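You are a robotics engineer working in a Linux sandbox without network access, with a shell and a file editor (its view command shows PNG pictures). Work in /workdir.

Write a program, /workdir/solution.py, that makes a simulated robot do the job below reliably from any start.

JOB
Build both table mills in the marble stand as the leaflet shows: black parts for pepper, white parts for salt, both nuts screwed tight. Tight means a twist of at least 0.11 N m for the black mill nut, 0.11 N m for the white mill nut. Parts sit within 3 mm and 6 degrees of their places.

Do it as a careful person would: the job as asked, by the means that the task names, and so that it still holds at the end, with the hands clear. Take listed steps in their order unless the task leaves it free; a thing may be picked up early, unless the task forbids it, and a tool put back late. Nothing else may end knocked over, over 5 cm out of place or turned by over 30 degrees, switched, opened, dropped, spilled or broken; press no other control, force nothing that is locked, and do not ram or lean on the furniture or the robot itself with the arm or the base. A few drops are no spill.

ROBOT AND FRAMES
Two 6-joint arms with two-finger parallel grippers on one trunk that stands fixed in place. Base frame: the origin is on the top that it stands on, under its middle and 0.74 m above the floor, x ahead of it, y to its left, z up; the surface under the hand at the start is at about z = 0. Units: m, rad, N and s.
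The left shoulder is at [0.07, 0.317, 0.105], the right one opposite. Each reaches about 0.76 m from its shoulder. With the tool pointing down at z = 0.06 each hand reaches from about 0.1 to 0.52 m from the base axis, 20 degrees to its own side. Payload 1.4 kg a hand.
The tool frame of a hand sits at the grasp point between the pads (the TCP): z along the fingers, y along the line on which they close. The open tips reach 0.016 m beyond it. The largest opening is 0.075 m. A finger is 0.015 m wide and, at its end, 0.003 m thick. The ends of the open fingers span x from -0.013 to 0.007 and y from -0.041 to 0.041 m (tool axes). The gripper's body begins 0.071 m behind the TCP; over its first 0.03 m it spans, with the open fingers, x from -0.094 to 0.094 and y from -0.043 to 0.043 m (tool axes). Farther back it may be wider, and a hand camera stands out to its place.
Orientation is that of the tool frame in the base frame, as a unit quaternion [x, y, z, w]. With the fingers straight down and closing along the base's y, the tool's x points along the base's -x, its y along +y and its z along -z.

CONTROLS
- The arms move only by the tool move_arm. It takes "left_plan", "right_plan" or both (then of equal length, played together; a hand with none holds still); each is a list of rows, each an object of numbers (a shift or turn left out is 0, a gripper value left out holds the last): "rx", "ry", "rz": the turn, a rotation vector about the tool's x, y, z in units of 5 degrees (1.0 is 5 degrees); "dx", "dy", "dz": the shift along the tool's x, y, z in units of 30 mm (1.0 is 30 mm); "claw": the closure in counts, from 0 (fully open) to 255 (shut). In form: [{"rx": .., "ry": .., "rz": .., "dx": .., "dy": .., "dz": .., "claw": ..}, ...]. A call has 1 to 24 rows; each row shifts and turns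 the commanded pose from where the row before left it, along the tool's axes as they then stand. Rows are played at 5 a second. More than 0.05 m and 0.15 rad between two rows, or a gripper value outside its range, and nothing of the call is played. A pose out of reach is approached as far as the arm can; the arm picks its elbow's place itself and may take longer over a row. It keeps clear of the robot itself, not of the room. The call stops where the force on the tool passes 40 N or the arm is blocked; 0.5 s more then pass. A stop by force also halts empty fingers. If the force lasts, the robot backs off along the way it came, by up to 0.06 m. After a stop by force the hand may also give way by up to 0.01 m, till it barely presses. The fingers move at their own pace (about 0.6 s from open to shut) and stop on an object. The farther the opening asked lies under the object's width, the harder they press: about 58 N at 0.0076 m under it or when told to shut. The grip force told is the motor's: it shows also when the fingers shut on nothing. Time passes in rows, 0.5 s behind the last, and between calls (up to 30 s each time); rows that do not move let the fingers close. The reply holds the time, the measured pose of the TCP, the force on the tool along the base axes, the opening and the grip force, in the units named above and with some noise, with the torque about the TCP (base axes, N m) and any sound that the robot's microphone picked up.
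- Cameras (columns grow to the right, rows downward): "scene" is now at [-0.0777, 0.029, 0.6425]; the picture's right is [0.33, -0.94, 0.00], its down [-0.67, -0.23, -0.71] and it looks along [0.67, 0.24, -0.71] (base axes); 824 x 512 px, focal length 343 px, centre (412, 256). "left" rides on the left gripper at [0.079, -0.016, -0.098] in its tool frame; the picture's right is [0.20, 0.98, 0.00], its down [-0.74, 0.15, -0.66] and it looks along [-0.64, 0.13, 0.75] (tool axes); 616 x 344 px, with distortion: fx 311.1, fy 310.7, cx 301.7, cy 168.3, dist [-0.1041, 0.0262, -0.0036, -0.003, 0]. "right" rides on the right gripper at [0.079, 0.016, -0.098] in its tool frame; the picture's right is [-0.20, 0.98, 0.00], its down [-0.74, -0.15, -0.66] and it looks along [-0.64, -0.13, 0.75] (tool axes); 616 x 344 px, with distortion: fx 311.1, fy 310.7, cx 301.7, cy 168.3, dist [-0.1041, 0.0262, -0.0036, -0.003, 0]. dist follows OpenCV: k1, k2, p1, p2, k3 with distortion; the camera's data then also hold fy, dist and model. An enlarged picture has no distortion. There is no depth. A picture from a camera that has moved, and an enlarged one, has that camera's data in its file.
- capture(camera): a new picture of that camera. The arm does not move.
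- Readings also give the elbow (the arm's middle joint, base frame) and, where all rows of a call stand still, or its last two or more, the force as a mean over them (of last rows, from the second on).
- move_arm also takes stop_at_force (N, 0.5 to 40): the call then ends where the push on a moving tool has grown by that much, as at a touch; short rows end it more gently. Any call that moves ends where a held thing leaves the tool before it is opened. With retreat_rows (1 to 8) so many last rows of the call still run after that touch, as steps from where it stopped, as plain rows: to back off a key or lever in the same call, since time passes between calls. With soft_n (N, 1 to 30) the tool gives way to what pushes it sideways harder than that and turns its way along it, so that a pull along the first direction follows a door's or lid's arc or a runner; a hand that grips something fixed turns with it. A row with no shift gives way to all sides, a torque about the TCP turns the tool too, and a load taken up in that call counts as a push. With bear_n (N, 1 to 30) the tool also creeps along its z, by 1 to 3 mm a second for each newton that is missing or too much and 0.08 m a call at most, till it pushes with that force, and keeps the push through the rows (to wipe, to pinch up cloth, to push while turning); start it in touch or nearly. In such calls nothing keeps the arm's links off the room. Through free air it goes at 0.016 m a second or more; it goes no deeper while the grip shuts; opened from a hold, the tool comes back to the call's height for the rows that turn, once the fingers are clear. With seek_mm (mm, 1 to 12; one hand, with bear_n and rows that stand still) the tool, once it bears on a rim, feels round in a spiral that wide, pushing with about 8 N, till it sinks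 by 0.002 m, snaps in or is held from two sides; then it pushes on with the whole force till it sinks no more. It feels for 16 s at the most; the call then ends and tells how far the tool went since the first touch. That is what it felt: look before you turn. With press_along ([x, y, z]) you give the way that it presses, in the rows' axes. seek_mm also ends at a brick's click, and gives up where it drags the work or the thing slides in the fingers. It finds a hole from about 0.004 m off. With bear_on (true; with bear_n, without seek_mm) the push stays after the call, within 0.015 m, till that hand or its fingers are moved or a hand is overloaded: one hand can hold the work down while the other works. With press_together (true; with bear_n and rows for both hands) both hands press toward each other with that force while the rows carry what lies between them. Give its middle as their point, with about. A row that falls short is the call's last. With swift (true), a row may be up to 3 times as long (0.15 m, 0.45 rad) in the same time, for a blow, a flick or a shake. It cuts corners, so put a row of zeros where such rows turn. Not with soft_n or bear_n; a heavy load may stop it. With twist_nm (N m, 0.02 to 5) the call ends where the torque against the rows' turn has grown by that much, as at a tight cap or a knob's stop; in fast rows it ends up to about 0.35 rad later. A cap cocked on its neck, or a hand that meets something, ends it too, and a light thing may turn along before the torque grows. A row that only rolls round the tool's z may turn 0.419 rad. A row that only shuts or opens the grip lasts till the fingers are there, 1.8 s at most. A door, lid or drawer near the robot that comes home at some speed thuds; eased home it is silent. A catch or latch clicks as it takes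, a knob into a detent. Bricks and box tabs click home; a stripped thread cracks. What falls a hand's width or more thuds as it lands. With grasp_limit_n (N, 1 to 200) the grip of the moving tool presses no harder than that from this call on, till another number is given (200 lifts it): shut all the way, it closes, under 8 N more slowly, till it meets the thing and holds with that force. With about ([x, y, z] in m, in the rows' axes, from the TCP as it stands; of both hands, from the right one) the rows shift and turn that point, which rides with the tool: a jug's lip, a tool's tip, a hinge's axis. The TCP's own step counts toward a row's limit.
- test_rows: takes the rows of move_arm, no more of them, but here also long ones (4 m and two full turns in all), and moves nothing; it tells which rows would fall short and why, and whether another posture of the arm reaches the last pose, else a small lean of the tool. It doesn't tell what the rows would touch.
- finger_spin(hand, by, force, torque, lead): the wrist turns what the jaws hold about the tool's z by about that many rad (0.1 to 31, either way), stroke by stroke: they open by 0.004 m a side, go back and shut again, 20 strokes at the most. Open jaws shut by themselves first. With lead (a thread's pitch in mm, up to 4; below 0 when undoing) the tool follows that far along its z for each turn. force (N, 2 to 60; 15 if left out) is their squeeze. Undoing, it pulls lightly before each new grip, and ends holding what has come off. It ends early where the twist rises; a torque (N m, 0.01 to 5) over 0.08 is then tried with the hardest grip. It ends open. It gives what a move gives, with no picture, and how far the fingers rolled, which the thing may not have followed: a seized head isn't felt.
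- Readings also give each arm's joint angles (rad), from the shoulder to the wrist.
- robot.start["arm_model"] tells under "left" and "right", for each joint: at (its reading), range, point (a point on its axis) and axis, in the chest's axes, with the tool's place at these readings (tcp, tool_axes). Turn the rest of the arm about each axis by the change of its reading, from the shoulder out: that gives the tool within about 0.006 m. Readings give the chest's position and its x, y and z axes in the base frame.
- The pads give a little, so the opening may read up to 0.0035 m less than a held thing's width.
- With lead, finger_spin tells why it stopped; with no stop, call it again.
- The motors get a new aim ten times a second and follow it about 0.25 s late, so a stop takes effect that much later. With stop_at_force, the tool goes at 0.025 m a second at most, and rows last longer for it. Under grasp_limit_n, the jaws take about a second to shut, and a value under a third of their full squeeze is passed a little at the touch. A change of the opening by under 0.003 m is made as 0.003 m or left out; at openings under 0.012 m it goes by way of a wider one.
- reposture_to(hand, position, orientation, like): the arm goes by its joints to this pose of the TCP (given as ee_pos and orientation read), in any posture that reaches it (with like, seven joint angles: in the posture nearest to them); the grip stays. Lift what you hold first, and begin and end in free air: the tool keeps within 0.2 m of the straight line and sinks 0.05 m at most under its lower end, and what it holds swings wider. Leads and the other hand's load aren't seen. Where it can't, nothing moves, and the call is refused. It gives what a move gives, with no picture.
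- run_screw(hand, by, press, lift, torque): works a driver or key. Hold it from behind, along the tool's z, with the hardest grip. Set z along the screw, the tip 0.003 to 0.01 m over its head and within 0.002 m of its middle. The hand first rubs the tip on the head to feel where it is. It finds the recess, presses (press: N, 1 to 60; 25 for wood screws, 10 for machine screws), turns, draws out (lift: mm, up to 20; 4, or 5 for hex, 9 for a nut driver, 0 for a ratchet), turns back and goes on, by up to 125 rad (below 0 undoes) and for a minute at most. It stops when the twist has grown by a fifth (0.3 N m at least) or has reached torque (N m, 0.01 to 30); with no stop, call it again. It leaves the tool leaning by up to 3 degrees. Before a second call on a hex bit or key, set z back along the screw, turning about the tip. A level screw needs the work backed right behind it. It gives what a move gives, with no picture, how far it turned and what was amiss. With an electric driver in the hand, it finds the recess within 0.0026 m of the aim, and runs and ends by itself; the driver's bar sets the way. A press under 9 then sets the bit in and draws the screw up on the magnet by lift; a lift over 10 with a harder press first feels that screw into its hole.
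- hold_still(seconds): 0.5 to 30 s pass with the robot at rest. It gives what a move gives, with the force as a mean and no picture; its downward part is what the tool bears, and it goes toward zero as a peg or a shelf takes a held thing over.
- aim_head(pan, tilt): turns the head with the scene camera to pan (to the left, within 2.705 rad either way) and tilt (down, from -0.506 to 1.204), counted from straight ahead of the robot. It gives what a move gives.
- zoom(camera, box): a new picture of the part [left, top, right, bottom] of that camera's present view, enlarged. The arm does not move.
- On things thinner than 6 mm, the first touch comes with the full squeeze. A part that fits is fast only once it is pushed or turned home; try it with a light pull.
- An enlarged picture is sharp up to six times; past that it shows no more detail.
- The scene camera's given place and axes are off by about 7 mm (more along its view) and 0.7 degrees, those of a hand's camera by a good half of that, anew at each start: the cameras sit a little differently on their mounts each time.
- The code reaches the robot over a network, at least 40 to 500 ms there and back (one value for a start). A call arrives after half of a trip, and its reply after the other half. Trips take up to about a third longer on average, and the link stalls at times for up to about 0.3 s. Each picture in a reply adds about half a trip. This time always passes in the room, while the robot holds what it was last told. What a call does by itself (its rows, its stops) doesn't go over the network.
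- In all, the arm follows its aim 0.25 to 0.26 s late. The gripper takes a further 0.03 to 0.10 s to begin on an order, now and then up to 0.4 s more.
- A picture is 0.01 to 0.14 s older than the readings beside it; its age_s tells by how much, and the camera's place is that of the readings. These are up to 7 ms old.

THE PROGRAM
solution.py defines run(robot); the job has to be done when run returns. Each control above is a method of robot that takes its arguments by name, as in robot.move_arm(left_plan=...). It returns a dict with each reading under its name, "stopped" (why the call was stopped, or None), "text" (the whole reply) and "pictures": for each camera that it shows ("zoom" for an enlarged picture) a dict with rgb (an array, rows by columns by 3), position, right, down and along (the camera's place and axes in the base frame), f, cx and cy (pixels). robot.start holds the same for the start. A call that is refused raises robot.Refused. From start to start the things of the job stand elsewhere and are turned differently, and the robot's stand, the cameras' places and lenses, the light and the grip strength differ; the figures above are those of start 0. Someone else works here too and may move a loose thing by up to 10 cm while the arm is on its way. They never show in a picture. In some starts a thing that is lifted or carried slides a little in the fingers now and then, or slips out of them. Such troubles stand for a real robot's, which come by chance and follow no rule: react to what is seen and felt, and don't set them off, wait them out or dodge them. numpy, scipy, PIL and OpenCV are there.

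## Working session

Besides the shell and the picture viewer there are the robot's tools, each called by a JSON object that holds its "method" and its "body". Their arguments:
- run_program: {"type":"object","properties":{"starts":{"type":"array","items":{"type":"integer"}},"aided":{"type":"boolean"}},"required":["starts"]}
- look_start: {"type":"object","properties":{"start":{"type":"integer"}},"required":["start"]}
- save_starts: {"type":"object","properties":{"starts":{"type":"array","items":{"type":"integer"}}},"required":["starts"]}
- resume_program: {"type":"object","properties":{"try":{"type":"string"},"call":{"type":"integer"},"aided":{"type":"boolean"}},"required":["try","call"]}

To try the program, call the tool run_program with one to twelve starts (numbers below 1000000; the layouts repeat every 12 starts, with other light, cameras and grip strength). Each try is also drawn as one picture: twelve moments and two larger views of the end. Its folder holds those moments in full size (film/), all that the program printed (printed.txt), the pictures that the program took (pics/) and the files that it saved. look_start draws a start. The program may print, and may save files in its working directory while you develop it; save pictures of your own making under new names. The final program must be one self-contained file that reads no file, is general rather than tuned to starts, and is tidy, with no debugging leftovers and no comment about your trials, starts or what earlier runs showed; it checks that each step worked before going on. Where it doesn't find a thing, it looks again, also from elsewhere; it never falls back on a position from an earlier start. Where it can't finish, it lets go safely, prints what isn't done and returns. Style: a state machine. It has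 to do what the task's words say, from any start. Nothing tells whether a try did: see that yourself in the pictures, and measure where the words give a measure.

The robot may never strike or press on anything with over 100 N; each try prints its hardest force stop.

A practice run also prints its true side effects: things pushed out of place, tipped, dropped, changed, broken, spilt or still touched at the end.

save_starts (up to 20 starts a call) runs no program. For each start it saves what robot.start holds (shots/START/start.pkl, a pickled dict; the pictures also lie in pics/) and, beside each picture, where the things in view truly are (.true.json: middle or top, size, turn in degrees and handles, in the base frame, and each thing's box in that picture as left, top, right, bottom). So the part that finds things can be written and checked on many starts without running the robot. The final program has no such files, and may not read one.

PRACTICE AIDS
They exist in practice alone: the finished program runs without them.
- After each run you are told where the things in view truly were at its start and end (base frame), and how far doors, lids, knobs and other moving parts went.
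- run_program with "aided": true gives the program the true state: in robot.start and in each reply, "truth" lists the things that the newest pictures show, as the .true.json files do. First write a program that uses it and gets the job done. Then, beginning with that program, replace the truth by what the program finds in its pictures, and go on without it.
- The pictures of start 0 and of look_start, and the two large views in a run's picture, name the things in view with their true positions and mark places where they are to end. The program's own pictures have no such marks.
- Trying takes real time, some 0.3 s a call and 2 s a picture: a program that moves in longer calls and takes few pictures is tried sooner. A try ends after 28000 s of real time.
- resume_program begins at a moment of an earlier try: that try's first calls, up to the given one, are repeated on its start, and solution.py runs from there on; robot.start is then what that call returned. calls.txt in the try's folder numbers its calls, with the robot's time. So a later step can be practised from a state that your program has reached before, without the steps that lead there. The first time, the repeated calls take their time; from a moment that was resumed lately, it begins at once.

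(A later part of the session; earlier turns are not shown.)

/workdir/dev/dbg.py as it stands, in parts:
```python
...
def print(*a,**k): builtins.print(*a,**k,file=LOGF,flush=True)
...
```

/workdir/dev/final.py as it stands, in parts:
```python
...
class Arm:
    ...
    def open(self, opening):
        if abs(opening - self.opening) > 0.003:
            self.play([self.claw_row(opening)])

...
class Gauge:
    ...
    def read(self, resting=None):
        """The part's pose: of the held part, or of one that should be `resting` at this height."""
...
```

```bash
cd /workdir; cmp solution.py dev/bak16/final.py && echo same; wc solution.py; python -c "import ast;ast.parse(open('solution.py').read());print('parses')"; grep -nE "open\(|truth|pickle|DBG|imwrite|\.save\(|np\.load" solution.py; grep -n "^import\|^from" solution.py; ls
```

```text
same
  3004  19221 158418 solution.py
parses
992:    def open(self, opening):
1048:        self.open(self.load.opening)
1917:        arm.open(WIDEST)
2012:        self.arm.open(self.opening)
2255:        arm.open(grasp.opening)
2629:            crew.right.open(WIDEST)
2635:        self.arm.open(2 * SHAPES[kind].radius + 0.02)
2783:        arm.open(self.NUT_OPENING)
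2796:            arm.open(self.NUT_OPENING)
6:import contextlib
7:import copy
8:import itertools
9:import re
11:import cv2
12:import numpy as np
13:from scipy import ndimage
14:from scipy.linalg import block_diag
15:from scipy.sparse.csgraph import shortest_path
16:from scipy.spatial import ConvexHull, QhullError
17:from scipy.spatial.distance import cdist
18:from scipy.spatial.transform import Rotation
dev
pics
runs
shots
solution.py
start0
```

```bash
cd /workdir; grep -nE "#" solution.py | grep -iE "start [0-9]|trial|try [0-9]|run [0-9]|earlier run|showed" ; echo ---; sed -n 1,40p solution.py; echo ...; tail -80 solution.py
```

```text
---
"""Builds a pepper mill and a salt mill in their marble stand.

The left hand assembles. The right hand fetches what the left cannot reach and lends its camera
for a view from the side. Lengths are in m and angles in rad, unless a name or a note says mm.
"""
import contextlib
import copy
import itertools
import re

import cv2
import numpy as np
from scipy import ndimage
from scipy.linalg import block_diag
from scipy.sparse.csgraph import shortest_path
from scipy.spatial import ConvexHull, QhullError
from scipy.spatial.distance import cdist
from scipy.spatial.transform import Rotation

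MM = 0.001
UP = np.array([0.0, 0.0, 1.0])


class Trouble(Exception):
    """A step did not work; the state machine decides what is tried next."""


UNRECKONABLE = (ValueError, IndexError, QhullError, cv2.error)      # a picture left nothing to reckon with


# ---------------------------------------------------------------------------------- geometry

def vec(*values):
    return np.array(values, float)


def norm(v):
    return np.sqrt(np.einsum("...i,...i", v, v))


...
            if not self.fitter.seated(self.gauge, witnesses):
                return self.regrip
        except Gone:
            mill.remove()
            raise
        print(f"the {kind} of the {mill} is in place")
        mill.checked, self.gauge, self.troubles = True, None, 0
        self.crew.park(self.crew.right)
        return self.screw if kind == "nut" else self.choose

    def regrip(self):
        """Takes hold of a part that sits wrongly on its mill, to fit it in again."""
        gauge, arm = self.gauge, self.crew.left
        print(f"the {gauge.kind} of the {self.mill} does not sit right")
        self.troubles += 2
        pose = gauge.frame * gauge.place
        grip = tips_at(pose.on_axis(HOLDS[gauge.kind]), arm.pose.R).inverse() * pose
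        self.picker.close_in(arm, Thing(gauge.kind, self.mill.colour, pose), pose, grip, [(gauge.base, gauge.frame)])
        self.mill.remove()
        beside = norm(gauge.spot) > 0.004
        self.fitter.lift(gauge, max(0.007, (HOVERS[gauge.kind] - gauge.place.p[2]) * beside))
        return self.fit_in

    def screw(self):
        self.fitter.screw(self.mill)
        print(f"the nut of the {self.mill} is tight")
        self.troubles = 0
        return self.choose

    def inspect(self):
        """A last look from above, with both hands clear."""
        crooked = []
        for mill in self.world.mills:
            view = self.crew.head.look(mill.well + mill.shape.corners, 0.02)
            fit = Fit(view, mill.shape, Pose(mill.well), 0.005, 0.05, screens=[(STAND, self.world.stand)]).run()
            if fit.score < 0.4 or angle_between(fit.pose.axis, UP) > 0.1:
                crooked.append(f"not done: the {mill} does not seem to stand straight in its well")
        print("\n".join(crooked) or "both mills are built")

    def free_hand(self, arm):
        """Draws a hand out of where it was working; a part that it lost over a mill may have fallen into place."""
        tips = arm.pose.point(TIPS)
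        mills = [mill for mill in self.world.mills if mill.well is not None]
        over = next((mill for mill in mills if norm((tips - mill.well)[:2]) < 0.03), None)
        if arm.load and not (arm.holding() and arm.load.label in self.mill.needs()):
            if over is self.mill and arm.load.label in over.needs():
                over.add(arm.load.kind)
            arm.let_go()
        if arm.load and over:
            rise = over.well[2] + HOVERS[arm.load.kind] - (arm.pose * arm.grip).p[2]
            arm.slide(arm.pose.shifted(UP * max(rise, 0.0)), step=0.006)
        elif not arm.load and (over or tips[2] < 0.1):
            arm.slide(arm.pose.shifted(-arm.pose.axis * 0.05), step=0.008)

    def recover(self):
        self.gauge = None
        for arm in self.crew.arms:
            self.free_hand(arm)
        return self.survey if self.crew.head else self.wake

    def give_up(self):
        """Stands what the hands hold on the table, parks the arms and tells what is not done."""
        for arm in self.crew.arms:
            for step in (self.free_hand, self.picker.put_down, self.crew.park):
                try:
                    if arm.load or step != self.picker.put_down:
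                        step(arm)
                except (Trouble, *UNRECKONABLE) as trouble:
                    print(trouble)
        for mill in self.world.mills:
            if not mill.checked:
                print(f"not done: the {mill.parts[-1]} of the {mill} was not seen in its place")
            if mill.needs():
                print(f"not done: the {mill} lacks its {', '.join(kind for kind, _ in mill.needs())}")
            elif not mill.tight:
                print(f"not done: the nut of the {mill} is not tight")


def run(robot):
    Job(robot).run()
```

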